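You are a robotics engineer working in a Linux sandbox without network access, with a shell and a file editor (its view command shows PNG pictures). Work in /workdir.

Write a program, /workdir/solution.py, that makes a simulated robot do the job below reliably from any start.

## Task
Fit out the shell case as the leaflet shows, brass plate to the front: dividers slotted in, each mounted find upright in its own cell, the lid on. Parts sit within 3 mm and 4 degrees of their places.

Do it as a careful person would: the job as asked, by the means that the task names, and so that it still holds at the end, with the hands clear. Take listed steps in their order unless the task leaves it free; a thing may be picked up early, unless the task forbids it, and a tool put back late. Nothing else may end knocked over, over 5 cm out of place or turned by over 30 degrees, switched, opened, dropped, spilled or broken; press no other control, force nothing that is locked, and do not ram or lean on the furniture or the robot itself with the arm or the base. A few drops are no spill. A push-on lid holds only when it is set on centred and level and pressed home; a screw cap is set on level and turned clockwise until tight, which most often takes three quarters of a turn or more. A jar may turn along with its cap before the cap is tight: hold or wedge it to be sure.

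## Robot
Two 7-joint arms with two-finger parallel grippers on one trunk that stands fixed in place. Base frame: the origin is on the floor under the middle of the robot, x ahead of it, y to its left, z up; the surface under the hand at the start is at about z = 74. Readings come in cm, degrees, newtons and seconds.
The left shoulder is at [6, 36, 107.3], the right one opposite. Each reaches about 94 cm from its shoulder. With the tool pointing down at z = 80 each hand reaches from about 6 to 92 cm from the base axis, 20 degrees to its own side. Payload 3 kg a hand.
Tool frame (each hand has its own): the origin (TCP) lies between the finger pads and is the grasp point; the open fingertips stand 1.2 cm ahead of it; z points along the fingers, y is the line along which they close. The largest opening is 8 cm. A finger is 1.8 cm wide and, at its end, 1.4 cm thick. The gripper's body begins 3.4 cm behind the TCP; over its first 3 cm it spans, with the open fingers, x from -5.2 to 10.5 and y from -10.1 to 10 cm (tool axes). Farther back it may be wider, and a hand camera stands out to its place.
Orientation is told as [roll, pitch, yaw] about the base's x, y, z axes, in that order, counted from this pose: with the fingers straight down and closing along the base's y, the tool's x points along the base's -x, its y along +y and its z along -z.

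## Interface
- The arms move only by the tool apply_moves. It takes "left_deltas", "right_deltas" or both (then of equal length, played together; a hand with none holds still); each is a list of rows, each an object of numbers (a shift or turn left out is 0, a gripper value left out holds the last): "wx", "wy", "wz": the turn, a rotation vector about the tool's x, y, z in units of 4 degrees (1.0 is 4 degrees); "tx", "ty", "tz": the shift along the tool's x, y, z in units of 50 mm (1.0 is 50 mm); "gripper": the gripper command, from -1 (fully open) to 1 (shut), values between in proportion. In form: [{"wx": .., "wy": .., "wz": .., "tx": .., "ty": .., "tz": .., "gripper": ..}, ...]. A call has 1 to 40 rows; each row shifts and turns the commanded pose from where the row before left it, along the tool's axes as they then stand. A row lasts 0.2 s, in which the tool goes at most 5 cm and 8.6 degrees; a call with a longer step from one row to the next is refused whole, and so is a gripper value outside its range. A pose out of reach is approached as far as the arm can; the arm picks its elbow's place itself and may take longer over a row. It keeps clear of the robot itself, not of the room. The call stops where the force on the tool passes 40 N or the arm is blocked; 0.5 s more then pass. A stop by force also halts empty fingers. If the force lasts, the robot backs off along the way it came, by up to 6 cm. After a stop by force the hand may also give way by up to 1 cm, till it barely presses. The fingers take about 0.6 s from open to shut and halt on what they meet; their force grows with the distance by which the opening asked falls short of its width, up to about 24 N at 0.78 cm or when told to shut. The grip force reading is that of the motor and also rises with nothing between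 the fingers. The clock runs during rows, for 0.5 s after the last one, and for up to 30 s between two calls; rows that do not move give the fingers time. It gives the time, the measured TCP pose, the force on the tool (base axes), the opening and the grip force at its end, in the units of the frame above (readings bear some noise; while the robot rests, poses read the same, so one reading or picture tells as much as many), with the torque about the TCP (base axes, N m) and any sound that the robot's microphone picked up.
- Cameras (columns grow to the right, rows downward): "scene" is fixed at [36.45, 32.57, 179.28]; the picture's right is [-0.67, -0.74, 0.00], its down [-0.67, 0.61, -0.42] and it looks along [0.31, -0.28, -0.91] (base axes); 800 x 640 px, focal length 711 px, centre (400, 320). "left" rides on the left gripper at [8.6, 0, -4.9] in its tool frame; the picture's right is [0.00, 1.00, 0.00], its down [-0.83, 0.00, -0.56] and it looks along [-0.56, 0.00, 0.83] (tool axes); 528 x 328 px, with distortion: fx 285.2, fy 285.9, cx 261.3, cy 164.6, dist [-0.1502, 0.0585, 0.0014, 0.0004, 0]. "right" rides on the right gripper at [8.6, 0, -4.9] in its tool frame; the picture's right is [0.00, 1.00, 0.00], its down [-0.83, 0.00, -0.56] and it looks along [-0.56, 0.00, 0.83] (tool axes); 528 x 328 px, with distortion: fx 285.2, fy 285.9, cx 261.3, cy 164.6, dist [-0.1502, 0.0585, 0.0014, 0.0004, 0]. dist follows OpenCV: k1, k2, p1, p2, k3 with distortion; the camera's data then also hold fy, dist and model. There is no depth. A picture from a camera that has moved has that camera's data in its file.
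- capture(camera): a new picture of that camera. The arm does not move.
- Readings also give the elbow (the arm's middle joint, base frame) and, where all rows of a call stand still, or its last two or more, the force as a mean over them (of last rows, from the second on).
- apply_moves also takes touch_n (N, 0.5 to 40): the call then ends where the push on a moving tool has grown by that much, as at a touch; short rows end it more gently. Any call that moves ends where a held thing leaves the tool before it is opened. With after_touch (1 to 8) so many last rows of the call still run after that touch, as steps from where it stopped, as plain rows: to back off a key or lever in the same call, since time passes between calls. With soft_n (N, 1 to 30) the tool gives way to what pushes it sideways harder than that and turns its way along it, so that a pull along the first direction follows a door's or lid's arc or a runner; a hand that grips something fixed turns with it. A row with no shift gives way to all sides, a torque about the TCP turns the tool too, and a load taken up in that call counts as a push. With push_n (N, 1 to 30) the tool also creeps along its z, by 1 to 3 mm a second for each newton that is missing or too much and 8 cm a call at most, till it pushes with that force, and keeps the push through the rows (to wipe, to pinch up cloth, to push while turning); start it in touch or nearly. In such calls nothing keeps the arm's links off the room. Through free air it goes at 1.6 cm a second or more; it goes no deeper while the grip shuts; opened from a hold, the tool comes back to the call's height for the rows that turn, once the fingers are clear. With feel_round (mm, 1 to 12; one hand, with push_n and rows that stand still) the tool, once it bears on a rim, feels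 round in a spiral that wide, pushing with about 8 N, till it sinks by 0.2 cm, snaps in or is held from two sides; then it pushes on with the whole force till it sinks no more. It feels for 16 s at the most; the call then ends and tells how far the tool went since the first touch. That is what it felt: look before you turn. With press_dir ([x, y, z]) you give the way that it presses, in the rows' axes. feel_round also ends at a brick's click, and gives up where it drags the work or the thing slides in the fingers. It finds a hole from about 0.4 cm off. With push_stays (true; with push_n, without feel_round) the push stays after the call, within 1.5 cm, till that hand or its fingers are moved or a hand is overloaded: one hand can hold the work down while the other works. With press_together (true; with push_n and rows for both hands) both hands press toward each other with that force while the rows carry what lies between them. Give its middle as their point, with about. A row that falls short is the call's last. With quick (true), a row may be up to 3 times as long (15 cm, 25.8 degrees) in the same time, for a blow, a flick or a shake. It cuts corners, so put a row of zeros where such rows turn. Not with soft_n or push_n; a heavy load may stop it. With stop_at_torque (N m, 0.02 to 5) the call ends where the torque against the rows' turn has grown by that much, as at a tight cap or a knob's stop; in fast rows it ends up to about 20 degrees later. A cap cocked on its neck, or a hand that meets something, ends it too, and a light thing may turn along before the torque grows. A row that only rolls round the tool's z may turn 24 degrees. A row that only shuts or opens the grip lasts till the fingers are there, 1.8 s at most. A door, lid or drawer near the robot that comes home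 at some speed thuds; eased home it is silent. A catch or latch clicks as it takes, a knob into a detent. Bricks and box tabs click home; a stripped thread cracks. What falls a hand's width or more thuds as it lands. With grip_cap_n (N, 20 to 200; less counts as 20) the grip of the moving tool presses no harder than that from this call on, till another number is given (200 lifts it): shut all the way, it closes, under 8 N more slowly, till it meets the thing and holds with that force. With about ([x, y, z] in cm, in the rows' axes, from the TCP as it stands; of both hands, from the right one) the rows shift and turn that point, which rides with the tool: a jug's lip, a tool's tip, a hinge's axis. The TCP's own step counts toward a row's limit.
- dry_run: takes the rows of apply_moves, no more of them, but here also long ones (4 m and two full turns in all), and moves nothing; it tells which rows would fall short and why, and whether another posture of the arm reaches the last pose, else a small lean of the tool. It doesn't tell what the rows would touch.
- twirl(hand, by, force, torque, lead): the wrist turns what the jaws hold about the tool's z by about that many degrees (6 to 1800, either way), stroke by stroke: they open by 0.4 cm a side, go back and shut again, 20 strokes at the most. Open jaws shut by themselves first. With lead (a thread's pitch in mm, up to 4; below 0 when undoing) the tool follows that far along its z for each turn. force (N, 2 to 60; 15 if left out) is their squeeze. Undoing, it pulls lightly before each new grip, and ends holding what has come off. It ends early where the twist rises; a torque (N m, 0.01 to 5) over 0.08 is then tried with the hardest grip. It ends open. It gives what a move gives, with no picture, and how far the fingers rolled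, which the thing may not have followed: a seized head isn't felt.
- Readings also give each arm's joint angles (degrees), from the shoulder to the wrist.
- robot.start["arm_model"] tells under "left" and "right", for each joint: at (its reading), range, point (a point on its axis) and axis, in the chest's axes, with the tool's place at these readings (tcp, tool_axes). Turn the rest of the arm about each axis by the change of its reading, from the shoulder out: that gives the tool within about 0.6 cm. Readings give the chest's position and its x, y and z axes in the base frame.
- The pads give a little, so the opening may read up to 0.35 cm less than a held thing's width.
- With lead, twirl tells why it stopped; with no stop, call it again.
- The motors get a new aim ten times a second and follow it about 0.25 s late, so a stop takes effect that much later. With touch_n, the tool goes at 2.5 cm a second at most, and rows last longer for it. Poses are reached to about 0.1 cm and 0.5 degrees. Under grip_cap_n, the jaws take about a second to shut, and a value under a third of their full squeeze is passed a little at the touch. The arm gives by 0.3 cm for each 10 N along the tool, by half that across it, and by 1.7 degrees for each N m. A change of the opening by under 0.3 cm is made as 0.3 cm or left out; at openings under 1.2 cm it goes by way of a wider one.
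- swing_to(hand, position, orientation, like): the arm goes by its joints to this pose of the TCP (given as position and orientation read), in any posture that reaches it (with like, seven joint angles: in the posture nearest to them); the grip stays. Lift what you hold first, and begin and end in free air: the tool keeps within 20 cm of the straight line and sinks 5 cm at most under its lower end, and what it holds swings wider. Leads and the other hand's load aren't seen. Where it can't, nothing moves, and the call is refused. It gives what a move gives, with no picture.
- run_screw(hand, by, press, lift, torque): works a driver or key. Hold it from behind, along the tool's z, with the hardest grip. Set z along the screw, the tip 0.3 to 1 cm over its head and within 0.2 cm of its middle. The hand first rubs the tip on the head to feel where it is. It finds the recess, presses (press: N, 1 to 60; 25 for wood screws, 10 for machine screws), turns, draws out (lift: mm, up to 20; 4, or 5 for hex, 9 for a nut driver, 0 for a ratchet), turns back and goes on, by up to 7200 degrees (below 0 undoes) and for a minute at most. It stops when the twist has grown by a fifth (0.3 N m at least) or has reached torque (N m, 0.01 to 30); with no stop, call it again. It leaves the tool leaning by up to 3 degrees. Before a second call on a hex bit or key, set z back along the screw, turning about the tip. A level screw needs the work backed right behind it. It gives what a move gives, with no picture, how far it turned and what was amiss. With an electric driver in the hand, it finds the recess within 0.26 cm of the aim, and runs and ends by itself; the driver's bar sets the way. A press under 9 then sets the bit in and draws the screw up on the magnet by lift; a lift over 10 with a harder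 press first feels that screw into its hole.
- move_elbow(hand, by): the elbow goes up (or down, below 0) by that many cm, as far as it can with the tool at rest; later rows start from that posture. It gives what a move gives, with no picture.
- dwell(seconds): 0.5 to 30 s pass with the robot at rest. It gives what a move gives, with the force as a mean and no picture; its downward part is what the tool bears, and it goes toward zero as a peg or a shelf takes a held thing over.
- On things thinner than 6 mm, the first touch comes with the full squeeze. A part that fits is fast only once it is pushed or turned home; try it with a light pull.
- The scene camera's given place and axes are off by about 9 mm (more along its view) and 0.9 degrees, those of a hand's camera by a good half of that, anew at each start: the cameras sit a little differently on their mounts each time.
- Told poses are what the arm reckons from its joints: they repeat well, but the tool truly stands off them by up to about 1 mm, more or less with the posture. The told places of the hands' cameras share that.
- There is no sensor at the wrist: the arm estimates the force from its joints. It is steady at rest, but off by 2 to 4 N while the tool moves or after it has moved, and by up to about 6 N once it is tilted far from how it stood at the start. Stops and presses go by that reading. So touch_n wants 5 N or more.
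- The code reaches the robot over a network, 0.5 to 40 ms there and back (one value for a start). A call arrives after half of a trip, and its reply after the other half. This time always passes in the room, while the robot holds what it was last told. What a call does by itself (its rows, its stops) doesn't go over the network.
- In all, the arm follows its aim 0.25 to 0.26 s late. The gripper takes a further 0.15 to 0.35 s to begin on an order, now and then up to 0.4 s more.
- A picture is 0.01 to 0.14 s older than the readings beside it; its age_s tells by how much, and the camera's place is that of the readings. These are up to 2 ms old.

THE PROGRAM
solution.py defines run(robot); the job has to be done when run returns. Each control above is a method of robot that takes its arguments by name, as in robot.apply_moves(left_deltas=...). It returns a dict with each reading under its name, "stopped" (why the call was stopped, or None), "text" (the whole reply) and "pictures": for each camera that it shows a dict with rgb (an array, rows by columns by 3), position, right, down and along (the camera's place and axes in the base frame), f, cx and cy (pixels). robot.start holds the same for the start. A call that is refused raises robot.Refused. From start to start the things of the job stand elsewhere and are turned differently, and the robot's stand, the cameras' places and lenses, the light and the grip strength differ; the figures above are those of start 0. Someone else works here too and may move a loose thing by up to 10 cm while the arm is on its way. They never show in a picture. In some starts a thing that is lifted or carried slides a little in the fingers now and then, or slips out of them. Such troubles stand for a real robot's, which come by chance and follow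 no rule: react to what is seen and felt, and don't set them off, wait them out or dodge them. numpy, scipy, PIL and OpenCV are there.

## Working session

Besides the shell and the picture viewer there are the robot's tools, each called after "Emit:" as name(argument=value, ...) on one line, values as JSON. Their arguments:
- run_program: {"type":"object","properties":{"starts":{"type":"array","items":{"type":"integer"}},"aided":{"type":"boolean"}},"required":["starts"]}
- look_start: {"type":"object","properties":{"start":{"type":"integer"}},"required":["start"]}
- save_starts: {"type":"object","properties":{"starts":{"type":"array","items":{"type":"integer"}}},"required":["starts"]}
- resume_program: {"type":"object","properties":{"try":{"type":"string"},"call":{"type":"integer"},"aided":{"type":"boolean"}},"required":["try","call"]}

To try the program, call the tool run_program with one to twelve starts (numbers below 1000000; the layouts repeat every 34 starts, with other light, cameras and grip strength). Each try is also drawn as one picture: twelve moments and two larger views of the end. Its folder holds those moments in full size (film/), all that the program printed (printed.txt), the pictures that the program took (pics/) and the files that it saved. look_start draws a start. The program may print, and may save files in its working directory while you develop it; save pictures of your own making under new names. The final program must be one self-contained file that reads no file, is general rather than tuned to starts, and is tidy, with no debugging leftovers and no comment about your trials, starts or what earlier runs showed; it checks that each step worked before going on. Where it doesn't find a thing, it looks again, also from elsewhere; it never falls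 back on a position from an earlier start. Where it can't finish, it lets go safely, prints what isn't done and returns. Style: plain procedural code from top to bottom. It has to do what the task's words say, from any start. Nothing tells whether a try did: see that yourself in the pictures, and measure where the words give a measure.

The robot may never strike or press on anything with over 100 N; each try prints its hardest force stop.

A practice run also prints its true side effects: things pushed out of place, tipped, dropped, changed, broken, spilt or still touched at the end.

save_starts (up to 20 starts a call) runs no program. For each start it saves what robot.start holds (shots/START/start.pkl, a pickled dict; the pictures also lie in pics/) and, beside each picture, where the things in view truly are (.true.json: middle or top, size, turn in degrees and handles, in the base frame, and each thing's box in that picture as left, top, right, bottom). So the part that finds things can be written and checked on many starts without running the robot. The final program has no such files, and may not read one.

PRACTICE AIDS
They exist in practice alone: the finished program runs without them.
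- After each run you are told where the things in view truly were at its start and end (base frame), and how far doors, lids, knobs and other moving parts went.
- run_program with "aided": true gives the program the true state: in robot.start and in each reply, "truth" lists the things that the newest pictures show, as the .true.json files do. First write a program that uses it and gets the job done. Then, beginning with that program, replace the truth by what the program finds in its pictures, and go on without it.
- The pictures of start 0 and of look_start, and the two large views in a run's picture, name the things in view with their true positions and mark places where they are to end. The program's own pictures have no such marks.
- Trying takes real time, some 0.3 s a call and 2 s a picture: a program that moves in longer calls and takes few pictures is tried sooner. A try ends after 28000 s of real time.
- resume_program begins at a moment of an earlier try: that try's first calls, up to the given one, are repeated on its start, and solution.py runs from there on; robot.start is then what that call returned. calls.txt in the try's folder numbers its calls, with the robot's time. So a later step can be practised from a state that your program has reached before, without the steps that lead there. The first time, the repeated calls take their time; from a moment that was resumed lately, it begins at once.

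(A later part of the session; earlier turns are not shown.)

```bash
cd /workdir && ls -d runs/066* && d=$(ls -d runs/066* | head -1) && ls $d && head -20 $d/calls.txt && wc -l runs/066*/calls.txt && for d in runs/066*; do echo $d $(ls $d/pics/*.png | wc -l) $(tail -1 $d/calls.txt | cut -c1-100); done
```

```text
runs/066_start157
runs/066_start158
runs/066_start159
runs/066_start160
runs/066_start161
runs/066_start162
runs/066_start163
runs/066_start164
runs/066_start165
runs/066_start166
calls.txt
film
film.png
pics
printed.txt
solution.py
1 1.6 s swing_to
2 3.4 s swing_to
3 3.4 s capture
4 7.3 s apply_moves
5 7.3 s capture
6 9.0 s apply_moves
7 9.1 s capture
8 11.2 s apply_moves
9 11.2 s capture
10 13.7 s apply_moves
11 13.7 s capture
12 16.5 s apply_moves
13 16.5 s capture
14 19.8 s apply_moves
15 19.8 s capture
16 22.8 s apply_moves
17 22.8 s capture
18 24.5 s apply_moves
19 28.1 s swing_to
20 32.5 s apply_moves
   827 runs/066_start157/calls.txt
   897 runs/066_start158/calls.txt
   776 runs/066_start159/calls.txt
   769 runs/066_start160/calls.txt
   795 runs/066_start161/calls.txt
   909 runs/066_start162/calls.txt
   985 runs/066_start163/calls.txt
   924 runs/066_start164/calls.txt
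   856 runs/066_start165/calls.txt
   828 runs/066_start166/calls.txt
  8566 total
runs/066_start157 131 827 1381.7 s swing_to
runs/066_start158 133 897 1496.2 s swing_to
runs/066_start159 124 776 1303.9 s swing_to
runs/066_start160 123 769 1253.5 s swing_to
runs/066_start161 123 795 1298.6 s swing_to
runs/066_start162 134 909 1554.6 s swing_to
runs/066_start163 136 985 1615.0 s swing_to
runs/066_start164 129 924 1531.4 s swing_to
runs/066_start165 124 856 1403.3 s swing_to
runs/066_start166 126 828 1357.2 s swing_to
```

```bash
cd /workdir && sed -n 200,620p solution.py
```

```text
def tool_now(hand):
    turn = Rotation.from_euler("xyz", reading(hand, "orientation"), degrees=True).as_matrix()
    return world["skew"][hand] @ pose_of(reading(hand, "position"), turn @ TOOL_DOWN) @ world["offset"][hand]


def bearing(hand, position):
    return heading(np.asarray(position) - SHOULDER[hand])


def tool_angles(hand, pose):
    """Tilt and yaw of the tool, the yaw counted the way that the wrist can turn."""
    tilt, yaw = tilt_and_yaw(pose[:3, :3] @ TOOL_DOWN)
    middle = bearing(hand, pose[:3, 3]) - SIDE[hand] * WRIST_MIDDLE
    return tilt, middle + wrapped(yaw - middle)


def spare_reach(hand, pose):
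    """How much arm is left at this pose; negative where the arm or the wrist falls short."""
    middle = bearing(hand, pose[:3, 3]) - SIDE[hand] * WRIST_MIDDLE
    if abs(tool_angles(hand, pose)[1] - middle) > WRIST_SWING:
        return -99.0
    axis = pose[:3, 2]
    flange = pose[:3, 3] - WRIST_BACK * axis - SHOULDER[hand]
    along = flange @ axis
    across = np.linalg.norm(flange - along * axis) - WRIST_ASIDE
    return ARM_LENGTH - np.hypot(along, across)


def way_between(hand, start, end, step, turn):
    """Evenly spaced poses from start (left out) to end; a lean turns along with the tool."""
    (tilt0, yaw0), (tilt1, yaw1) = tool_angles(hand, start), tool_angles(hand, end)
    lean0, lean1 = tilt0 @ turned(UP * yaw0), tilt1 @ turned(UP * yaw1)
    shift = end[:3, 3] - start[:3, 3]
    angle = np.hypot(np.linalg.norm(lean1 - lean0), yaw1 - yaw0)
    count = int(np.ceil(max(np.linalg.norm(shift) / step, angle / turn, 1)))
    return [pose_of(start[:3, 3] + part * shift,
                    turned(UP * (yaw0 + part * (yaw1 - yaw0))) @ turned(lean0 + part * (lean1 - lean0)) @ TOOL_DOWN)
            for part in np.arange(1, count + 1) / count]


def send(hand, rows, **options):
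    world["reply"] = world["robot"].apply_moves(**{f"{hand}_deltas": rows}, **options)
    return world["reply"]["stopped"]


def move(hand, *goals, step=4.0, turn=7.0, rest=1, **options):
    """Takes the tool through the goals in straight lines; tells whether it got to the last."""
    way = [world["aim"][hand]]
    for goal in goals:
        way += way_between(hand, way[-1], goal, step, turn)
    way += [way[-1]] * rest
    for first in range(0, len(way) - 1, 40):
        part = way[first:first + 41]
        steps = [world["offset"][hand] @ inverse(a) @ b @ inverse(world["offset"][hand]) for a, b in zip(part, part[1:])]
        rows = [dict(zip(("wx", "wy", "wz", "tx", "ty", "tz"),
                         np.r_[turn_vector(s) / 4, s[:3, 3] / 5].round(6).tolist())) for s in steps]
        stopped = send(hand, rows, **options)
        distance, angle = apart(part[-1], tool_now(hand))
        short = bool(stopped) or distance > 1.0 or angle > 3
        world["aim"][hand] = tool_now(hand) if short else part[-1]
        if world["holding"] == hand and reading(hand, "finger_gap") < world["empty gap"] + 0.15:
            world["holding"] = None
            raise Slipped(tool_now(hand))
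        if short:
            return False
    return True


def settle(hand, goal, within=0.05, tries=4):
    """Corrects what the joints leave over at a goal."""
    for _ in range(tries):
        now = tool_now(hand)
        distance, angle = apart(now, goal)
        if distance < within and angle < 6 * within:
            return
        error = inverse(now) @ goal
        move(hand, nudged(world["aim"][hand], 0.6 * np.r_[turn_vector(error), error[:3, 3]]))


def set_gap(hand, gap, **options):
    send(hand, [{"gripper": float(1 - 2 * gap / MAX_GAP)}] * 3, **options)
    if world["holding"] == hand:
        world["holding"] = None
    return reading(hand, "finger_gap")


def grasp(hand, gap=0.0, **options):
    """Closes the fingers toward a gap, on a part that is wider; gives the gap that they halt at."""
    width = set_gap(hand, gap, **options)
    world["holding"], world["empty gap"] = hand, gap
    if tool_now(hand)[2, 3] < CLEAR:
        world["gripped at"] = tool_now(hand)
    return width


def creep(hand, goal, step=0.3, turn=0.5):
    """Goes on in short steps, each making up for the last one's error; False at a touch."""
    planned = tool_now(hand)
    for target in way_between(hand, planned, goal, step, turn):
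        error = inverse(tool_now(hand)) @ planned
        if error[2, 3] > 0.25:
            return False
        aim = nudged(world["aim"][hand] @ inverse(planned) @ target, 0.8 * np.r_[turn_vector(error), error[:3, 3]])
        if not move(hand, aim, touch_n=TOUCH):
            return False
        planned = target
    return True


def rise(hand, height, step=1.0):
    """Straight up to a height, if the hand is below it."""
    aim = world["aim"][hand]
    return aim[2, 3] >= height or move(hand, at_height(aim, height), step=step)


def swing(hand, goal):
    """Goes to a pose high in the air by the joints, in the posture nearest to the one that the arm began with."""
    robot, told = world["robot"], inverse(world["skew"][hand]) @ goal @ inverse(world["offset"][hand])
    angles = Rotation.from_matrix(told[:3, :3] @ TOOL_DOWN).as_euler("xyz", degrees=True)
    rise(hand, CLEAR + 10, step=3)
    try:
        world["reply"] = robot.swing_to(hand=hand, position=told[:3, 3].tolist(), orientation=angles.tolist(),
                                        like=robot.start[f"{hand}_joint angles"])
        world["aim"][hand] = tool_now(hand)
    except robot.Refused:
        move(hand, goal)


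def park(hand):
    """Takes a hand out of the way."""
    goal = tool_pose((42.0, SIDE[hand] * 40.0, 100.0))
    if apart(world["aim"][hand], goal)[0] > 2:
        swing(hand, goal)


def within_reach(hand, pose, spare):
    """The pose, drawn toward the shoulder till so much of the arm is left."""
    back = unit((SHOULDER[hand] - pose[:3, 3]) * (1, 1, 0))
    for _ in range(60):
        if not -99 < spare_reach(hand, pose) < spare:
            break
        pose = shifted(pose, 0.7 * back)
    return pose


def travel(hand, goal, height=CLEAR, step=4.0):
    """Up, over and down to a goal, with the other hand out of the way; an arm that gets stuck starts afresh."""
    park(OTHER[hand])
    if world["holding"] != hand and SIDE[hand] * reading(hand, "elbow")[1] > ELBOW_OUT:
        park(hand)
    for attempt in range(2):
        if attempt:
            swing(hand, tool_pose((HANDOVER[0], SIDE[hand] * 20.0, HANDOVER[2])))
        up, over = (at_height(pose, max(height, pose[2, 3])) for pose in (world["aim"][hand], goal))
        between = [within_reach(hand, pose, 0.4) for pose in way_between(hand, up, over, 0.98 * step, 6.8)[:-1]]
        move(hand, up, *between, over, goal, step=step, rest=3)
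        if np.less(apart(tool_now(hand), goal), (3, 10)).all():
            return True
    return False


def put_back(hand):
    """Sets what a hand holds down where it was gripped."""
    travel(hand, at_height(world["gripped at"], CLEAR), step=2)
    move(hand, shifted(world["gripped at"], -0.3 * UP), step=0.3, touch_n=TOUCH)
    set_gap(hand, reading(hand, "finger_gap") + 0.8)
    rise(hand, CLEAR)


def nearer_hand(point):
    return "left" if point[1] > 0 else "right"


# ---------------------------------------------------------------- cameras

def tints(colours):
    """Shares of red, green and blue."""
    return (colours + 4) / (colours.sum(-1, keepdims=True) + 12)


def warmth(colours):
    return tints(colours) @ np.float32([1, 0, -1])


def view_of(picture, camera, tool=None, gap=MAX_GAP):
    axes = np.array([picture["right"], picture["down"], picture["along"]], float).T
    told = world["skew"][camera] @ pose_of(picture["position"], Rotation.from_matrix(axes).as_matrix())
    if tool is not None:
        told[:3, 3] = carried(tool, CAMERA_PLACE)
    return {"camera": camera, "told": told, "pose": nudged(told, world["mount"][camera]),
            "image": picture["rgb"].astype(np.float32) * world["gains"][camera],
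            "focal": np.array([picture["f"], picture.get("fy", picture["f"])], float),
            "centre": np.array([picture["cx"], picture["cy"]], float),
            "dist": np.array(picture.get("dist", np.zeros(5)), float), "tool": tool, "gap": gap}


def look(camera):
    picture = world["robot"].capture(camera=camera)["pictures"][camera]
    if camera == "scene":
        return view_of(picture, camera)
    return view_of(picture, camera, tool_now(camera), reading(camera, "finger_gap"))


def project(view, points, camera_pose=None):
    """Pixels of points; those behind or far beside the camera land outside the picture."""
    local = carried(inverse(view["pose"] if camera_pose is None else camera_pose), points)
    depth = np.maximum(local[..., 2], 0.01)
    x, y = np.clip(local[..., 0] / depth, -1.5, 1.5), np.clip(local[..., 1] / depth, -1.5, 1.5)
    k1, k2, p1, p2, k3 = view["dist"]
    r2 = x * x + y * y
    radial = 1 + r2 * (k1 + r2 * (k2 + r2 * k3))
    bent = np.stack([x * radial + 2 * p1 * x * y + p2 * (r2 + 2 * x * x),
                     y * radial + p1 * (r2 + 2 * y * y) + 2 * p2 * x * y], -1)
    return bent * view["focal"] + view["centre"]


def sample(image, pixels):
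    """The image's values at an array of pixels, rows by columns by 2."""
    if not pixels.size:
        return np.zeros(pixels.shape[:2] + image.shape[2:], np.float32)
    return cv2.remap(image, pixels.astype(np.float32), None, cv2.INTER_LINEAR, borderMode=cv2.BORDER_REPLICATE)


def open_pixels(view):
    """Mask of the pixels that the hand's own fingers do not cover."""
    if "open" not in view:
        mask = np.ones(view["image"].shape[:2], np.uint8)
        if view["tool"] is not None:
            for side in (-1, 1):
                for low, high in (((-0.1, 1.55, 1.35), (-0.1, 1.55, -0.7)), ((-0.1, 1.55, -0.6), (0.6, 2.8, -3.0))):
                    corners = [(x, side * (view["gap"] / 2 + y), z)
                               for x in (-1.1, 1.1) for inner, outer, z in (low, high) for y in (inner, outer)]
                    pixels = project(view, carried(view["tool"], corners))
                    cv2.fillConvexPoly(mask, cv2.convexHull(pixels.astype(np.int32)), 0)
        mask[:3], mask[-3:], mask[:, :3], mask[:, -3:] = 0, 0, 0, 0
        view["open"] = cv2.erode(mask, np.ones((5, 5), np.uint8)).astype(np.float32)
    return view["open"]


def in_sight(view, pixels):
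    return sample(open_pixels(view), pixels.reshape(-1, 1, 2) if pixels.ndim == 2 else pixels).reshape(pixels.shape[:-1]) > 0.9


def plane_points(pose, half, grain):
    """A grid on the pose's xy plane: rows follow its y, columns its x."""
    xs, ys = (np.arange(-round(h / grain), round(h / grain) + 1) * grain for h in half)
    x, y = np.meshgrid(xs, ys)
    return carried(pose, np.stack([x, y, 0 * x], -1))


def top_view(view, points):
    """The colours at a grid of points, and which of them are in sight."""
    pixels = project(view, points)
    return sample(view["image"], pixels), in_sight(view, pixels)


def looking_at(target, distance, yaw=0.0, lean=0.0):
    """The tool pose whose camera has the target in the middle of its picture."""
    pose = tool_pose(target, yaw, lean)
    return pose @ pose_of(-CAMERA_PLACE - distance * CAMERA_AXIS)


# ---------------------------------------------------------------- fitting outlines

def edge(points, along, outward, colour):
    """Outline samples: point, direction, outward direction, and the colour that rises outward."""
    points = np.atleast_2d(points)
    return np.hstack([points] + [np.broadcast_to(v, (len(points), np.shape(v)[-1])) for v in (along, outward, colour)])


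def straight_edge(middle, along, half, outward, colour, spacing=0.4):
    steps = np.linspace(-half, half, max(2, int(2 * half / spacing) + 1))
    return edge(np.asarray(middle, float) + np.outer(steps, along), along, outward, colour)


def hidden(points, eye, boxes):
    """Which points lie behind one of the boxes, each a pose of its middle and half sizes."""
    behind = np.zeros(len(points), bool)
    for pose, half in boxes:
        start, end = carried(inverse(pose), eye), carried(inverse(pose), points)
        with np.errstate(divide="ignore", invalid="ignore"):
            low, high = ((side * (np.array(half) - 0.03) - start) / (end - start) for side in (-1, 1))
        enter, leave = np.minimum(low, high).max(1), np.maximum(low, high).min(1)
        behind |= (enter < leave) & (enter < 1) & (leave > 0)
    return behind


def find_edges(view, pose, outline, width):
    """Seeks each outline sample in the picture, across its edge and within width pixels."""
    edges = outline(carried(inverse(pose), view["pose"][:3, 3]))
    edges = edges[~hidden(carried(pose, edges[:, :3]), view["pose"][:3, 3], view.get("screens", []))]
    points = edges[:, :3]
    pixels, ahead, outside = (project(view, carried(pose, points + 0.02 * v)) for v in (0, edges[:, 3:6], edges[:, 6:9]))
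    along = unit(ahead - pixels)
    normals = along[:, ::-1] * (-1, 1)
    normals *= np.where(((outside - pixels) * normals).sum(1) < 0, -1, 1)[:, None]
    keep = in_sight(view, pixels)
    edges, pixels, along, normals = edges[keep], pixels[keep], along[keep], normals[keep]
    if not keep.any():
        return {"points": points[:0], "pixels": pixels, "normals": normals, "found": keep[:0]}
    steps = np.arange(-width - 2, width + 2.01, 0.25)
    line = pixels[:, None] + steps[:, None] * normals[:, None]
    colours = sum(sample(view["image"], line + k * along[:, None]) for k in (-1.5, -0.5, 0.5, 1.5)) / 4
    slopes = 4 * ndimage.gaussian_filter1d(np.dstack([colours, 400 * warmth(colours)]), 3, axis=1, order=1)
    weights = edges[:, None, 9:]
    rise = np.where(weights.any(-1), (slopes * weights).sum(-1), 0.6 * np.linalg.norm(slopes, axis=-1)) * in_sight(view, line)
    peak = (rise[:, 8:-8] >= rise[:, 7:-9]) & (rise[:, 8:-8] > rise[:, 9:-7])
    best = (rise[:, 8:-8] * peak * (1 - 0.5 * (steps[8:-8] / width) ** 2)).argmax(1) + 8
    rows = np.arange(len(best))
    before, top, after = (rise[rows, best + k] for k in (-1, 0, 1))
    offset = steps[best] + 0.125 * np.clip((before - after) / np.minimum(before - 2 * top + after, -1e-6), -2, 2)
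    return {"points": edges[:, :3], "pixels": pixels + offset[:, None] * normals, "normals": normals,
            "found": (top > 2.5) & peak[rows, best - 8]}


def fit_outline(views, pose, outline, spread, widths=(12, 6, 3, 2), mount_spread=None, slack=0.0):
    """Moves a part's pose till its outline lies on the pictures' edges.

    spread tells how far each of the six freedoms may be off. With mount_spread the camera's
    place on its hand is fitted too. Gives the pose, the share of the outline in sight that was
    matched, and how uncertain each freedom remains.
    """
    camera = views[0]["camera"]
    spread = np.r_[spread, np.zeros(6) if mount_spread is None else mount_spread]
    free = np.flatnonzero(spread)
    values = np.zeros(12)

    def misses(values):
        moved = nudged(pose, values[:6])
        return np.concatenate([
            ((project(view, carried(moved, seen["points"]), nudged(view["told"], mount + values[6:]))
              - seen["pixels"]) * seen["normals"]).sum(1) for view, seen in zip(views, sought)])

    mount = world["mount"][camera]
    for width in widths:
        for view in views:
            view["pose"] = nudged(view["told"], mount + values[6:])
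        sought = [find_edges(view, nudged(pose, values[:6]), outline, width) for view in views]
        found = np.concatenate([seen["found"] for seen in sought])
        if found.sum() < 8:
            return pose, 0.0, spread[:6]
        miss = misses(values)
        slopes = np.stack([(misses(values + 0.01 * np.eye(12)[k]) - miss) / 0.01 for k in free], 1)
        change = np.zeros(len(free))
        for scale in np.geomspace(width, max(0.5, width / 6), 8):
            weight = found / (1 + ((miss + slopes @ change) / scale) ** 2) ** 2
            normal = slopes.T @ (weight[:, None] * slopes) + np.diag(spread[free] ** -2)
            change = -np.linalg.solve(normal, slopes.T @ (weight * miss) + values[free] / spread[free] ** 2)
        values[free] += change
    world["mount"][camera] = mount + values[6:]
    doubt = np.zeros(12)
    doubt[free] = np.sqrt(np.diag(np.linalg.inv(normal)))
    return nudged(pose, values[:6]), np.mean(found & (np.abs(misses(values)) < max(1.2, slack))), doubt[:6]


# ---------------------------------------------------------------- the parts' outlines

# Weights of red, green, blue and warmth that rise across an edge.
LESS_TEAL = (1.0, 0.0, -1.0, 0.0)
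MORE_TEAL = (-1.0, 0.0, 1.0, 0.0)
WARMER = (0.0, 0.0, 0.0, 1.0)
GREENER = (-0.5, 1.0, -0.5, 0.0)
LESS_BROWN = (-0.2, 1.0, 0.0, 0.0)
LESS_BLUE = (0.0, 0.0, -1.0, 0.0)
BRIGHTER = (0.4, 0.4, 0.2, 0.0)
DARKER = (-0.3, -0.5, -0.3, 0.0)
ANY_CHANGE = (0.0, 0.0, 0.0, 0.0)
ON_TABLE = (0, 0, 3, 2, 2, 0)


def walls():
    """For each wall of an upright box: its axis, its outward direction and its direction."""
    return [(k, side * np.eye(3)[k], np.eye(3)[1 - k]) for k in (0, 1) for side in (-1, 1)]


def box_outline(eye, half, bottom, top, colour, spacing=0.4):
    """The silhouette of an upright box as seen from the eye."""
    edges = []
    for k, outward, along in walls():
        facing = eye @ outward > half[k]
        edges.append(straight_edge(outward * half[k] + UP * (bottom if facing else top), along,
                                   max(half[1 - k] - 0.4, 0.4 * half[1 - k]), outward, colour, spacing))
        for side in (-1, 1):
            if facing and side * eye @ along < half[1 - k]:
                corner = outward * half[k] + side * along * half[1 - k] + UP * (top + bottom) / 2
                edges.append(straight_edge(corner, UP, 0.35 * (top - bottom), side * along, colour, 0.3))
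    return np.vstack(edges)


def slab_outline(eye, half):
    """The silhouette of a bright box round the origin, from whichever side it is seen."""
    edges = []
    for k, first, second in product(range(3), (-1, 1), (-1, 1)):
        along, one, other = np.roll(np.eye(3), -k, 0) * np.array([[1], [first], [second]])
        if (eye @ one > half @ np.abs(one)) != (eye @ other > half @ np.abs(other)):
            edges.append(straight_edge((one + other) * half, along, half[k] - 0.12, one + other, DARKER, 0.3))
    return np.vstack(edges)


def sighted_at(points, eye, height):
    """Where the lines from the eye to the points pass a height."""
    return points + (eye - points) * ((height - points[:, 2]) / (eye[2] - points[:, 2]))[:, None]


def inside_case(edges, eye):
    """Those edges that the eye sees through the case's opening."""
    at_rim = sighted_at(edges[:, :3], eye, CASE_HEIGHT)
    return edges[(edges[:, 2] >= CASE_HEIGHT) | (np.abs(at_rim[:, :2]) < np.array(CASE_INSIDE) - 0.15).all(1)]


def case_outline(eye):
    """The case's silhouette, and the border of what shows of its floor between the slots."""
    inner = []
    for k, outward, along in walls():
        base = outward * CASE_INSIDE[k] + UP * (CASE_HEIGHT if eye @ outward > CASE_INSIDE[k] else CASE_FLOOR + 0.02)
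        inner += [straight_edge(base + along * cell * CELL_PITCH[1 - k], along, CELL_PITCH[1 - k] / 2 - 0.7, -outward, LESS_TEAL)
                  for cell in (-1, 0, 1)]
    return np.vstack([box_outline(eye, CASE_HALF, 0, CASE_HEIGHT, LESS_TEAL), inside_case(np.vstack(inner), eye)])
```

```bash
cd /workdir && sed -n 1500,2408p solution.py
```

```text
        tops = [world["case"] @ flat_pose((*side * middle, CASE_HEIGHT), yaw + turn) for side in (-1, 1)]
        return max(tops, key=lambda top: spare_reach(hand, top @ hold)) @ hold

    hover_over_case(hand, on_wall, height, lambda tool: [divider_box(kind, tool @ inverse(hold))])
    move(hand, shifted(on_wall(), 0.3 * UP), step=0.3, touch_n=TOUCH)
    move(hand, shifted(on_wall(), -1.2 * UP), step=0.1, touch_n=JAM)
    rough = tool_now(hand) @ inverse(tool_pose((0, *hold[1:3, 3]), 90))
    pose = divider_on_wall(look(hand), kind, flat_pose((*rough[:2, 3], TABLE + CASE_HEIGHT), yaw_of(rough)))
    hold = inverse(pose) @ tool_now(hand)
    rise(hand, tool_now(hand)[2, 3] + 0.8, step=0.4)
    return hold


def lower_divider(hand, slot, turn, hold):
    """Lets one end into its slot and pushes it home, then the other; tells whether the divider slid down."""
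    def stage(height, back, slant=0.0, aside=0.0, swing=0.0):
        """The tool with the divider's -y end raised, drawn back and set aside, and its other end lifted and swung."""
        end = pose_of((0, -DIVIDER_LENGTH[slot[0]] / 2, 0))
        moved = pose_of((aside, back, height), turned((slant, 0, swing)))
        return half_turned(slot_pose(slot), turn) @ end @ moved @ inverse(end) @ hold

    def rub(start, *stages):
        """Rubs what rests on an edge to and fro, so that it drops into its slot."""
        slack = world["aim"][hand] @ inverse(stage(*start))
        move(hand, *[slack @ stage(*each) for each in stages], step=0.1, turn=0.4, touch_n=JAM)

    above, inside = (CASE_DEPTH + 0.5, 0.15, 3), CASE_DEPTH - 0.55
    hover_over_case(hand, lambda: stage(*above), stage(*above)[2, 3], lambda tool: [divider_box(slot[0], tool @ inverse(hold))])
    settle(hand, stage(*above), 0.035)
    for start, *stages in (
            [(inside + 0.2, 0.15, 3, aside) for aside in (0, 0.25, -0.25, 0)],
            [(inside, 0.15, 3), (inside, -0.25, 3)],
            [(inside, -0.2), (inside - 0.1, -0.2, 0, 0, 1.5), (inside - 0.3, -0.2, 0, 0, -1.5), (inside - 0.4, -0.2)]):
        creep(hand, stage(*start))
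        rub(start, *stages)
    for _ in range(2):
        creep(hand, stage(-0.2, -0.17))
        if (tool_now(hand) - stage(0, 0))[2, 3] < 0.25:
            return True
    return False


def seat_divider(slot, hand, turn, hold):
    """Puts the held divider into its slots and lets it go; one that missed them hangs askew and is carried higher."""
    height = DIVIDER_CARRY
    for aside, along in ((0, 0), (0, 0), (0.15, 0), (-0.15, 0), (0, -0.15), (0, 0.15), (0.3, -0.1), (-0.3, -0.1)):
        hold = gauge_divider(hand, slot, turn, hold, height)
        if lower_divider(hand, slot, turn, shifted(hold, (aside, along, 0))):
            set_gap(hand, DIVIDER_GAP)
            rise(hand, CLEAR, step=0.5)
            return
        height = DIVIDER_CARRY + 4
        rise(hand, height, step=0.3)
    raise Trouble(f"a {slot[0]} divider does not go into its slots")


def locate_loose_divider(slot, point):
    """The pose of a divider that has left the fingers near a point, be it in its slot or not."""
    near = [np.array([*point[:2], TABLE + 2]) + offset for offset in ((0, 0, 0), (-5, 8, 0), (5, -8, 0))]
    for target in near + table_places(point):
        hand = nearer_hand(target)
        views = [look_from_afar(hand, target, 30, bearing(hand, target) / 3 + yaw, lean)
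                 for yaw, lean in ((-40, -4), (0, 28), (40, -4))]
        note_finds(views[1])
        world["lid"] = lid_in(views[1], world["lid"])
        world["case"] = case_in(views[1], world["case"])
        pose = spot_loose_divider(views, slot, target)
        if pose is not None:
            return pose
    raise Trouble(f"a {slot[0]} divider is nowhere to be seen")


def grip_fallen(hand, tool, gap, width):
    """Comes down along the tool's axis, grips something that wide and lifts it; tells whether it did."""
    set_gap(hand, gap)
    above = tool @ pose_of(-3.5 * UP)
    travel(hand, above, CLEAR + 2)
    settle(hand, above)
    creep(hand, tool, step=0.35)
    if (apart(tool_now(hand), tool)[0] < 0.5 and abs(set_gap(hand, max(width - 0.7, 0), grip_cap_n=20) - width) < 0.4
            and abs(grasp(hand, grip_cap_n=200) - width) < 0.3):
        rise(hand, tool[2, 3] + 3, step=0.4)
        rise(hand, CLEAR + 2)
        return True
    set_gap(hand, gap, grip_cap_n=200)
    move(hand, above, step=0.5)
    return False


def ways_to_hand_over(slot, pose):
    """For a lying divider: a hand that takes it by its edges, and how the other hand then gets it by its faces."""
    kind = slot[0]
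    ways = []
    for giver, flip, from_end, camera in product(SIDE, (0, 180), (0.7, 1.3, 2.2, 3.5, 4.5, 5.7), (1, -1)):
        lying = half_turned(pose, flip)
        down, along = np.array([-np.sign(lying[2, 0]), 0, 0]), np.array([0, camera, 0])
        tips = (0, DIVIDER_LENGTH[kind] / 2 - from_end, DIVIDER_HEIGHT / 2) + down * (DIVIDER_THICK / 2 + 0.15)
        grip = pose_of(tips - FINGERTIP * down, np.array([along, np.cross(down, along), down]).T)
        ahead, or_else = ENDS_AHEAD[kind]
        apart_enough = DIVIDER_LENGTH[kind] - from_end - ahead > 9
        hold = divider_hold(kind, ahead if apart_enough and sees_end(OTHER[giver], ahead) else or_else, DIVIDER_GRIPS[0])
        meeting = min((pose_of(HANDOVER, turned((45 * SIDE[giver], 0, 0)) @ turned(UP * yaw)) for yaw in (90, -90)),
                      key=lambda each: (each @ grip)[2, 2])
        turn = turn_into_slot(OTHER[giver], slot, hold)
        if turn is not None and spare_reach(giver, lying @ grip) > 0.4:
            room = room_round(shifted(lying @ grip, 0.45 * UP), LYING_GAP)
            if room > 0.03:
                ways.append((min(room, 0.25) + 0.03 * camera - abs(from_end - 2) / 50, giver, lying, grip, meeting, hold, turn))
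    return sorted(ways, key=lambda way: -way[0])


def hand_over(giver, gives, takes, squeeze, widths):
    """The other hand takes a part over in the air, closing toward a gap; tells whether it has it."""
    taker = OTHER[giver]
    rise(giver, HANDOVER[2] - 4, step=3)
    move(giver, gives, step=3, turn=5, rest=3)
    settle(giver, gives)
    set_gap(taker, 7.5)
    move(taker, takes @ pose_of(-9 * UP), takes @ pose_of(-3 * UP), step=3, rest=3)
    settle(taker, takes @ pose_of(-3 * UP))
    taken = creep(taker, takes, step=0.5) and widths[0] < grasp(taker, squeeze) < widths[1]
    leaver, world["holding"] = (giver, taker) if taken else (taker, giver)
    set_gap(leaver, max(widths[1] + 1.5, 4.5))
    back = world["aim"][leaver] @ pose_of(-8 * UP)
    move(leaver, back, step=1.5)
    move(leaver, shifted(back, (0, SIDE[leaver] * 8, 0)))
    park(leaver)
    return taken


def squared_up(pose):
    """The upright or lying pose by which a loose divider is gripped, and by how much it leans off that."""
    roll = np.degrees(np.arctan2(pose[2, 0], pose[2, 2]))
    lean = roll if abs(roll) < 40 else roll - 90 * np.sign(roll)
    rest = lean if abs(lean) < 13 else lean - 12 * np.sign(lean)
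    middle = pose_of(UP * DIVIDER_HEIGHT / 2)
    return nudged(pose @ middle, (0, rest, 0, 0, 0, 0)) @ inverse(middle), abs(rest)


def ways_for_loose(slot, pose):
    """The ways to take a loose divider for which the fingers have room."""
    level, lean = squared_up(pose)
    if tilt_of(level) > 45:
        return ways_to_hand_over(slot, level)
    gap = DIVIDER_GAP + np.radians(lean) * DIVIDER_HEIGHT
    return [(*way, gap) for way in ways_into_slot(slot, level, gap) if room_round(way[2] @ way[3], gap) > 0]


def take_loose_divider(kind, way):
    """Picks up a divider however it rests; gives the hand, its turn and its hold, or None if that failed."""
    if tilt_of(way[2]) <= 45:
        _, hand, pose, hold, turn, gap = way
        return (hand, turn, hold) if grip_fallen(hand, pose @ hold, gap, DIVIDER_THICK) else None
    _, giver, pose, grip, meeting, hold, turn = way
    if not grip_fallen(giver, pose @ grip, LYING_GAP, DIVIDER_HEIGHT):
        return None
    if not any(hand_over(giver, meeting @ grip, meeting @ hold, 0.0, DIVIDER_WIDTHS) for _ in range(2)):
        raise Trouble(f"a {kind} divider cannot be handed over")
    return OTHER[giver], turn, hold


def shift_divider(kind, pose, attempt):
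    """Slides the board with or off a divider that the fingers cannot take, or the divider nearer or along its length."""
    middle, half = divider_box(kind, pose)
    level = flat_pose(middle[:3, 3] - 0.1 * UP, wrapped(heading(middle[:3, 1]) - 90, 180))
    hand, end = nearer_hand(level[:3, 3]), half[1]
    before = world["boards"][hand]
    behind, aside, _ = carried(inverse(before), level[:3, 3]) - (BOARD_HALF[0], 0, 0)
    too_far = max(1 - spare_reach(hand, level @ tool_pose((0, 0, FINGERTIP))), 0)
    pull = too_far + (4.2 - behind if behind > 0 else 0.8)

    def room(side):
        return min(room_round(level @ tool_pose((0, side * y, FINGERTIP + 0.4)), 0) for y in (-end - 2.3, end + 1.5, end + 3.5))

    if (behind > 0 or too_far) and pull > 0.7 and abs(aside) < BOARD_HALF[1] and world["drawn"][hand] < 11 and attempt % 4 < 3:
        slide_board(hand, -pull)
        return
    if too_far:
        shove(hand, level @ pose_of((np.abs(level[:3, 0] @ middle[:3, :3]) @ half, 0, 0)), (-min(too_far, 4), 0, 0), force=JAM)
    else:
        side = max((-SIDE[hand], SIDE[hand])[::(-1) ** (attempt // 4 + 1)], key=lambda side: min(room(side), 0.1))
        shove(hand, level @ pose_of((0, -side * end, 0)), (0, 4.5 * side, 0), 0.1, JAM)
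    survey(hand)
    world["drawn"][hand] += (before - world["boards"][hand])[0, 3]


def take_stock_divider(slot, attempt):
    """Takes a divider from its holders; gives the hand, its turn and its hold, or None if that failed."""
    ways = ways_into_slot(slot, locate_divider(slot[0]))
    if not ways:
        draw_board_near(slot[0])
        return None
    _, hand, pose, hold, turn = ways[attempt // 2 % len(ways)]
    return (hand, turn, hold) if take_divider(hand, slot[0], pose, hold) else None


def sits_in_slot(slot, pose):
    ends = [(0, side * DIVIDER_LENGTH[slot[0]] / 2, DIVIDER_HEIGHT / 2) for side in (-1, 1)]
    seen = carried(inverse(slot_pose(slot)) @ pose, ends)
    return np.all(np.abs(seen[seen[:, 1].argsort()] - ends) < (0.6, 3.0, 0.6)) and tilt_of(pose) < 30


def slot_divider(slot):
    """Fits a divider into a slot; one that was dropped goes first, if the fingers can get at it."""
    kind, loose, misses = slot[0], world["loose"][slot[0]], 0
    for attempt in range(14):
        pose, ways = None, []
        if loose:
            pose = locate_loose_divider(slot, loose.pop())
            if sits_in_slot(slot, pose):
                world["slotted"].append(slot)
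                return
            loose.append(pose[:3, 3])
            ways = [] if misses > 1 and squared_up(pose)[1] > 3 else ways_for_loose(slot, pose)
        if not ways and world["taken"][kind] == len(HOLDERS_AHEAD):
            shift_divider(kind, pose, attempt)
            misses = 0
            continue
        try:
            held = take_loose_divider(kind, ways[attempt // 3 % len(ways)]) if ways else take_stock_divider(slot, attempt)
            if held is None:
                misses += 1
                continue
            seat_divider(slot, *held)
            left_at = slot_pose(slot)
        except Slipped as slip:
            left_at = slip.args[0] @ pose_of((-2, 0, 0))
        if ways:
            loose.pop()
        else:
            world["taken"][kind] += 1
        loose.append(left_at[:3, 3])
    raise Trouble(f"a {kind} divider does not go into its slots")


# ---------------------------------------------------------------- the finds

def cell_pose(name):
    row, column = divmod(FINDS.index(name), 3)
    return nudged(world["case"], (0, 0, 0, (1 - row) * CELL_PITCH[0], (1 - column) * CELL_PITCH[1], CASE_FLOOR))


def nearest_board(point):
    return min(world["boards"].values(), key=lambda board: beyond_edge(board, BOARD_HALF, point))


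def off_board(pose):
    return beyond_edge(nearest_board(pose[:3, 3]), BOARD_HALF, pose[:3, 3])


def resting(pose):
    """How a find lies at this place: on a board, on the table, or leaning on a board's edge."""
    point, board = pose[:3, 3], nearest_board(pose[:3, 3])
    over = off_board(pose)
    if beyond_edge(world["case"], CASE_INSIDE, point) < 0:
        return flat_pose((*point[:2], TABLE + CASE_FLOOR), yaw_of(pose))
    if over < 0 or over > MOUNT_RADIUS:
        return flat_pose((*point[:2], TABLE + BOARD_THICK * (over < 0)), yaw_of(pose))
    downhill = unit(np.array([beyond_edge(board, BOARD_HALF, point + 0.01 * axis) - over for axis in np.eye(3)]))
    slope = np.arctan(BOARD_THICK / (over + 0.95 * MOUNT_RADIUS))
    return pose_of((*point[:2], TABLE + MOUNT_RADIUS * np.sin(slope)),
                   turned(np.degrees(slope) * np.cross(UP, downhill)) @ turned(UP * yaw_of(pose)))


def measure_find(view, name, pose):
    """A find's pose from a view from above, if it is there."""
    for _ in range(2):
        pose = fit_outline([view], resting(pose), round_outline(name), (0, 0, 0, 1, 1, 0), (12, 8, 6))[0]
        pose, share = fit_find(view, name, pose, find_outline(name))
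    return resting(pose) if share > 0.55 else None


def locate_find(name):
    """Looks at a loose find from above, seeking it first if need be; notes its neighbours too."""
    point = beside_case("right")
    for attempt in range(5):
        if name not in world["finds"] and attempt < 2:
            with suppress(Trouble):
                seek(f"the {name}", nearer_hand(point), point, lambda view: note_finds(view).get(name))
        if name not in world["finds"]:
            retrieve_find(name, point)
        point = world["finds"].pop(name)[:3, 3]
        view = look_from_above(nearer_hand(point), point)
        if name in note_finds(view) and np.linalg.norm((world["finds"][name][:3, 3] - point)[:2]) < 1.5:
            pose = measure_find(view, name, world["finds"].pop(name))
            if pose is not None:
                world["finds"][name] = pose
                return pose
    raise Trouble(f"the {name} cannot be made out")


def find_hold(yaw, height=FIND_GRIPS[0]):
    return tool_pose(UP * height, yaw)


def ways_into_cell(name, pose):
    """Hands and grips that take a find from a pose straight to its cell, each with its merit."""
    turns = range(0, 360, 72) if name in FIVEFOLD else (0,)
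    ways = []
    for hand, turn, yaw in product(SIDE, turns, CELL_YAWS):
        twist = SCALLOP_TWIST * ("scallop" in name and wrapped(yaw, 180) > 0)
        start = nudged(pose, (0, 0, turn - twist, 0, 0, 0))
        pick, place = start @ find_hold(yaw), cell_pose(name) @ find_hold(yaw)
        if min(spare_reach(hand, pick), spare_reach(hand, place)) > 0.7:
            swing = abs(tool_angles(hand, pick)[1] - tool_angles(hand, place)[1])
            merit = min(room_round(pick, FIND_GAP, name), 0.8) - swing / 1000 - 0.2 * (twist > 0)
            ways.append((merit, hand, start, find_hold(yaw)))
< truncated lines 308-542 >
...beside @ pose_of((side * out, along, 0))))
    return spots


def spots_behind(name, pose, shift):
    """Spots behind the top of a find from which the fingers drive it along a shift, with their merits."""
    spots = []
    for angle, less in product(range(-60, 61, 6), np.arange(0, 0.9, 0.1)):
        way = turned(UP * angle) @ unit(shift) @ pose[:3, :3]
        back = FINGER_HALF + 0.7 - 0.3 * way[0] * (name.split()[-1] in HINGE) - less
        spots.append((np.cos(np.radians(angle)) - 2 * less, pose @ flat_pose(-back * way, heading(way))))
    return spots


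def press_on_find(name, spot):
    """Presses the shut fingertips on a find at a spot; gives the hand and whether they bear on it."""
    pose_over = [spot @ tool_pose(UP * (CASE_DEPTH + FINGERTIP + 0.3), yaw) for yaw in (0, 180)]
    hand, over = max(product(SIDE, pose_over), key=lambda way: spare_reach(*way))
    travel(hand, shifted(over, UP))
    set_gap(hand, 0)
    move(hand, over, step=0.3, touch_n=TOUCH)
    settle(hand, over)
    floor = spot[2, 3] + FINGERTIP
    if creep(hand, at_height(over, floor + SHELL_TOP), 0.5):
        move(hand, at_height(world["aim"][hand], floor + MOUNT_HEIGHT - 0.5), step=0.1, touch_n=TOUCH)
    bears = tool_now(hand)[2, 3] - floor < (MOUNT_HEIGHT + 0.3 if "whelk" in name else SHELL_TOP - 0.1)
    if bears:
        move(hand, shifted(world["aim"][hand], -0.3 * UP), step=0.15)
    return hand, bears


def push_find(name, pose, shift):
    """Slides a find in its cell; gives the hand that did it."""
    def merit(entry):
        value, spot = entry
        return value + 20 * min(room_in_cell(name, spot), 0) + 2 * min(room_in_cell(name, shifted(spot, shift)), 0)

    _, spot = max(spots_beside_whelk(pose) if "whelk" in name else spots_behind(name, pose, shift), key=merit)
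    shift = shift + unit(shift) * min(room_in_cell(name, shifted(spot, shift)), 0)
    hand, bears = press_on_find(name, spot)
    if bears:
        slide_fingers(hand, shifted(tool_now(hand), shift))
    return hand


def twist_find(name, pose, turn):
    """Turns a find while sliding it in circles, which frees it from the felt's hold; gives the hand."""
    def room(spot):
        return min(room_in_cell(name, pose @ flat_pose((0, 0, 0), part * turn) @ inverse(pose) @ spot) for part in (0, 0.5, 1))

    spots = spots_beside_whelk(pose) if "whelk" in name else [(0, pose)]
    _, spot = max(spots, key=lambda entry: entry[0] + 3 * min(room(entry[1]), 0.4))
    radius, count = np.clip(room(spot), 0.1, 0.4), 12 * int(np.ceil(abs(turn) / 4))
    hand, bears = press_on_find(name, spot)
    aim, pressed = (inverse(pose) @ each for each in (world["aim"][hand], tool_now(hand)))
    way = [pose @ flat_pose(turned(UP * 30 * k)[:, 0] * radius * min(k / 3, (count - k) / 3, 1), turn * k / count) @ aim
           for k in range(1, count + 1)]
    if bears and move(hand, *way, rest=2, touch_n=JAM):
        slide_fingers(hand, pose @ flat_pose((0, 0, 0), turn) @ pressed)
    return hand


def find_error(name, pose):
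    """The shift and the turn that would take a find to its place."""
    turn = yaw_of(inverse(pose) @ cell_pose(name))
    return (cell_pose(name) - pose)[:3, 3], wrapped(turn, 72 if name in FIVEFOLD else 360)


def true_up_find(hand, name):
    """Pushes and twists a find in its cell till it sits right; False if it is not in its cell.

    What the find lags behind the fingers is added the next time.
    """
    shift_lag, turn_lag = -0.08, 0.0
    pose = see_in_cell(hand, name)
    for attempt in range(24):
        if pose is None:
            return False
        shift, turn = find_error(name, pose)
        most_off, most_turn = np.add(FIND_OFF, np.multiply(FIND_OFF_LATER, min(attempt / 6, 1)))
        if np.linalg.norm(shift) < most_off and abs(turn) < most_turn:
            return True
        twisting = abs(turn) >= most_turn and np.linalg.norm(shift) < 0.4
        if twisting:
            hand = twist_find(name, pose, np.clip(turn + np.sign(turn) * turn_lag, -30, 30))
        else:
            hand = push_find(name, pose, shift + unit(shift) * shift_lag)
        move(hand, shifted(world["aim"][hand], 0.8 * UP), step=0.15)
        pose = see_in_cell(hand, name)
        if pose is not None and twisting:
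            turn_lag = np.clip(turn_lag + find_error(name, pose)[1] * np.sign(turn), 0, 6)
        elif pose is not None:
            shift_lag = np.clip(shift_lag + find_error(name, pose)[0] @ unit(shift), -0.12, 0.35)
    print(f"The {name} may sit a little off its place.")
    return pose is not None


def relay_find(name, pose):
    hand, hold = best_grip(name, pose)
    goal = free_spot(name, pose, hand, hold)
    try:
        hold = take_find(hand, pose, hold)
        if hold is not None:
            world["finds"][name] = set_find_down(hand, hold, [goal, pose])
    except Slipped as slip:
        retrieve_find(name, slip.args[0][:3, 3])


def tidy_finds():
    """Sets the finds that hang over a board's edge, or lie off it, flat on the board."""
    for name in FINDS:
        for attempt in range(3):
            if name in world["finds"] and off_board(world["finds"][name]) < -1.2:
                break
            pose = locate_find(name)
            if off_board(pose) < -0.7:
                break
            if attempt < 2:
                relay_find(name, pose)
            else:
                retrieve_find(name, pose[:3, 3])


def carry_find(name, pose):
    """Takes a find to its cell and notes where it was left; gives the hand that did it."""
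    _, hand, start, hold = ways_into_cell(name, pose)[0]
    try:
        hold = take_find(hand, start, hold)
        if hold is not None:
            lower_into_cell(hand, name, hold)
            world["finds"][name] = cell_pose(name)
    except Slipped as slip:
        set_gap(hand, 3.9)
        rise(hand, CLEAR)
        world["finds"][name], point = cell_pose(name), slip.args[0][:3, 3]
        if beyond_edge(cell_pose(name), CELL_HALF, point) > 1 or see_in_cell(hand, name) is None:
            retrieve_find(name, point)
    return hand


def place_find(name, may_wait=False):
    """Puts a find into its cell; one that has to be set down and gripped anew may wait for more room."""
    for _ in range(8):
        pose = locate_find(name)
        hand = nearer_hand(pose[:3, 3])
        if apart(pose, cell_pose(name))[0] > 2.5:
            if off_board(pose) > -0.5:
                retrieve_find(name, pose[:3, 3])
            elif ease_into_cell(name, pose) >= (0.3 if may_wait else 0.1):
                hand = carry_find(name, pose)
            elif may_wait:
                return
            else:
                relay_find(name, pose)
        if apart(world["finds"][name], cell_pose(name))[0] < 2.5 and true_up_find(hand, name):
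            del world["finds"][name]
            world["placed"].append(name)
            return
    raise Trouble(f"the {name} is not in its cell")


def place_finds():
    """Fills the cells, those nearest to the finds' board first."""
    board = nearest_board(np.mean([pose[:3, 3] for pose in world["finds"].values()], 0))
    names = sorted(FINDS, key=lambda name: beyond_edge(board, BOARD_HALF, cell_pose(name)[:3, 3]) // 3)
    for may_wait, name in product((True, True, False), names):
        if name not in world["placed"]:
            place_find(name, may_wait)


# ---------------------------------------------------------------- the lid

def lid_seat(turn=0):
    return world["case"] @ flat_pose((0, 0, CASE_HEIGHT - LID_LIP), turn)


def ways_onto_case(pose):
    """Hands, grips and turns that take the lid to the case, the best first; the camera looks down from a corner."""
    ways = []
    for hand, yaw, turn in product(SIDE, (48, -48, 132, -132), (0, 180)):
        hold = tool_pose(UP * KNOB_GRIP, yaw, KNOB_LEAN)
        pick, place = pose @ hold, lid_seat(turn) @ hold
        spare = min(spare_reach(hand, pick), spare_reach(hand, place))
        if spare > 0.7:
            yaws = [tool_angles(hand, each)[1] for each in (pick, place)]
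            ways.append((abs(yaws[0] - yaws[1]) + abs(yaws[1]) / 5 - 30 * min(spare, 4), hand, hold, turn))
    return sorted(ways, key=lambda way: way[0])


def take_lid(hand, pose, hold):
    """Grips the lid's knob and lifts it; tells whether it is in the hand."""
    set_gap(hand, 4)
    travel(hand, pose @ pose_of(UP * 4.5) @ hold)
    view = look(hand)
    seen, share, _ = fit_outline([view], pose, lid_outline, (0.1, 0.1, 0.5, 0.3, 0.3, 0.05), (12, 6, 3, 2))
    if share < 0.5 or apart(seen, pose)[0] > 0.7:
        return False
    if move(hand, seen @ pose_of(UP * 2.5) @ hold, seen @ hold, step=0.5, touch_n=TOUCH):
        settle(hand, seen @ hold)
        gap = grasp(hand)
        if 1.4 < gap < 2.1:
            rise(hand, LID_CARRY, step=0.5)
            return True
        set_gap(hand, 4)
    rise(hand, CLEAR)
    return False


def lid_in_hand(view, hold):
    """The pose of the held lid, which may have slid down in the fingers."""
    expected = view["tool"] @ inverse(hold)
    fits = [fit_outline([view], shifted(expected, -slid * UP), lid_outline, (1, 1, 2, 0.3, 0.3, 0.3), widths)
            for slid, widths in product((0, -0.5, 0.5, 1), ((6, 3, 2), (24, 12, 6, 3, 2)))]
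    held, share, _ = max(fits, key=lambda fit: fit[1] - apart(fit[0], expected)[0] / 5)
    return held if share > 0.5 else expected


def line_up_lid(hand, turn, hold):
    """Holds the lid just over the case and measures both through its glass.

    Gives the tool's pose on the lid, or None if the case is not where it was.
    """
    travel(hand, at_height(lid_seat(turn) @ hold, LID_CARRY), LID_CARRY, step=2)
    hold = inverse(lid_in_hand(look(hand), hold)) @ tool_now(hand)
    move(hand, shifted(lid_seat(turn), UP * (LID_LIP + 0.7)) @ hold, step=0.4, touch_n=TOUCH)
    view = look(hand)
    held = lid_in_hand(view, hold)
    view["screens"] = frame_boxes(held, LID_FRAME, LID_TOP)
    return inverse(held) @ view["tool"] if check_case(view, grid_outline) else None


def lower_lid(hand, turn, hold):
    """Presses the held lid down into the case, circling where it catches on the rim; tells whether it went home."""
    seat = lid_seat(turn) @ hold
    above = shifted(seat, UP * (LID_LIP + 0.2))
    move(hand, above, step=0.3, touch_n=TOUCH)
    settle(hand, above, 0.035)
    for radius, most in ((0, 0.22), (0.1, 0.3), (0.2, 0.36)):
        if radius:
            pressing = at_height(seat, tool_now(hand)[2, 3] - 0.15)
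            move(hand, *[shifted(pressing, radius * turned(UP * 30 * k)[:, 0]) for k in range(13)], pressing, touch_n=JAM)
        creep(hand, shifted(seat, -0.3 * UP), 0.2)
        if (tool_now(hand) - seat)[2, 3] < most:
            return True
    return False


def seat_lid(hand, turn, hold):
    """Puts the held lid on; if the case has moved, the lid goes back and the case is sought anew."""
    for _ in range(3):
        hold = line_up_lid(hand, turn, hold)
        if hold is None:
            put_back(hand)
            see_case(hand)
            return
        if lower_lid(hand, turn, hold):
            break
    set_gap(hand, 4)
    rise(hand, CLEAR + 2)
    world["lid"] = lid_seat()


def put_lid_on():
    for attempt in range(8):
        world["lid"] = seek("the lid", nearer_hand(world["lid"][:3, 3]), world["lid"][:3, 3], lid_in, 28)
        off = inverse(lid_seat()) @ world["lid"]
        if np.all(np.abs(off[:3, 3]) < (0.5, 0.5, 0.2)) and tilt_of(off) < 0.7 and abs(wrapped(yaw_of(off), 180)) < 2:
            world["shut"] = True
            return
        ways = ways_onto_case(world["lid"])
        if not ways:
            raise Trouble("the lid is out of reach")
        _, hand, hold, turn = ways[attempt // 2 % len(ways)]
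        try:
            if take_lid(hand, world["lid"], hold):
                seat_lid(hand, turn, hold)
        except Slipped:
            world["lid"] = at_height(tool_now(hand) @ inverse(hold), TABLE)
    raise Trouble("the lid is not on")


# ---------------------------------------------------------------- the job

def look_round():
    """Finds the case, the boards, the lid and the finds, and calibrates both hand cameras."""
    for hand in SIDE:
        park(hand)
    frames = spot_frames(look("scene"))
    world["case"] = frames.get("case", flat_pose((*WORK_MIDDLE, TABLE)))
    world["lid"] = frames.get("lid")
    match_arms({hand: calibrate(hand) for hand in SIDE})
    for hand in SIDE:
        survey(hand)
    if len(world["stock"]) < len(DIVIDER_LENGTH):
        raise Trouble("the dividers are not where their boards are")
    if world["lid"] is None:
        world["lid"] = seek("the lid", "left", beside_case("left"), lid_in)


def draw_work_near():
    distance = min(world["case"][0, 3] - CASE_WORKS_AT, MOST_PULL)
    if distance > 1:
        slide_case(-distance)
    for kind in DIVIDER_LENGTH:
        draw_board_near(kind)


def put_case_back():
    if world["drawn"]["case"] > MAY_STAY + 0.3:
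        slide_case(world["drawn"]["case"] - MAY_STAY + 0.2)


def put_work_back():
    put_case_back()
    for hand in [*SIDE] * 3:
        if world["drawn"][hand] > MAY_STAY / 2:
            slide_board(hand, world["drawn"][hand])


def check_finds():
    for name in FINDS:
        if not true_up_find(nearer_hand(cell_pose(name)[:3, 3]), name):
            world["placed"].remove(name)
            place_find(name)


def do_job():
    look_round()
    tidy_finds()
    draw_work_near()
    for slot in SLOTS:
        slot_divider(slot)
    place_finds()
    put_case_back()
    check_finds()
    put_lid_on()


def let_go():
    """Sets down whatever a hand still holds, and clears both hands away."""
    if world["holding"] is not None:
        with suppress(Slipped):
            put_back(world["holding"])
    for hand in SIDE:
        rise(hand, CLEAR + 4)
    for hand in SIDE:
        park(hand)


def undone():
    return ([f"a {slot[0]} divider" for slot in SLOTS if slot not in world["slotted"]]
            + [f"the {name}" for name in FINDS if name not in world["placed"]] + ["the lid"] * (not world["shut"]))


def run(robot):
    cameras = ("scene", *SIDE)
    world.update(robot=robot, reply=robot.start, holding=None, boards={}, stock={}, finds={},
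                 taken={kind: 0 for kind in DIVIDER_LENGTH}, loose={kind: [] for kind in DIVIDER_LENGTH},
                 slotted=[], placed=[], shut=False, drawn={"case": 0.0, "left": 0.0, "right": 0.0},
                 mount={camera: np.zeros(6) for camera in cameras}, skew={camera: np.eye(4) for camera in cameras},
                 offset={hand: np.eye(4) for hand in SIDE}, gains={camera: np.ones(3, np.float32) for camera in cameras})
    world["aim"] = {hand: tool_now(hand) for hand in SIDE}
    for stage in (do_job, put_work_back):
        try:
            stage()
        except (Trouble, robot.Refused) as trouble:
            print(f"Stopped: {trouble}. Not fitted: {', '.join(undone()) or 'nothing'}.")
        let_go()
```

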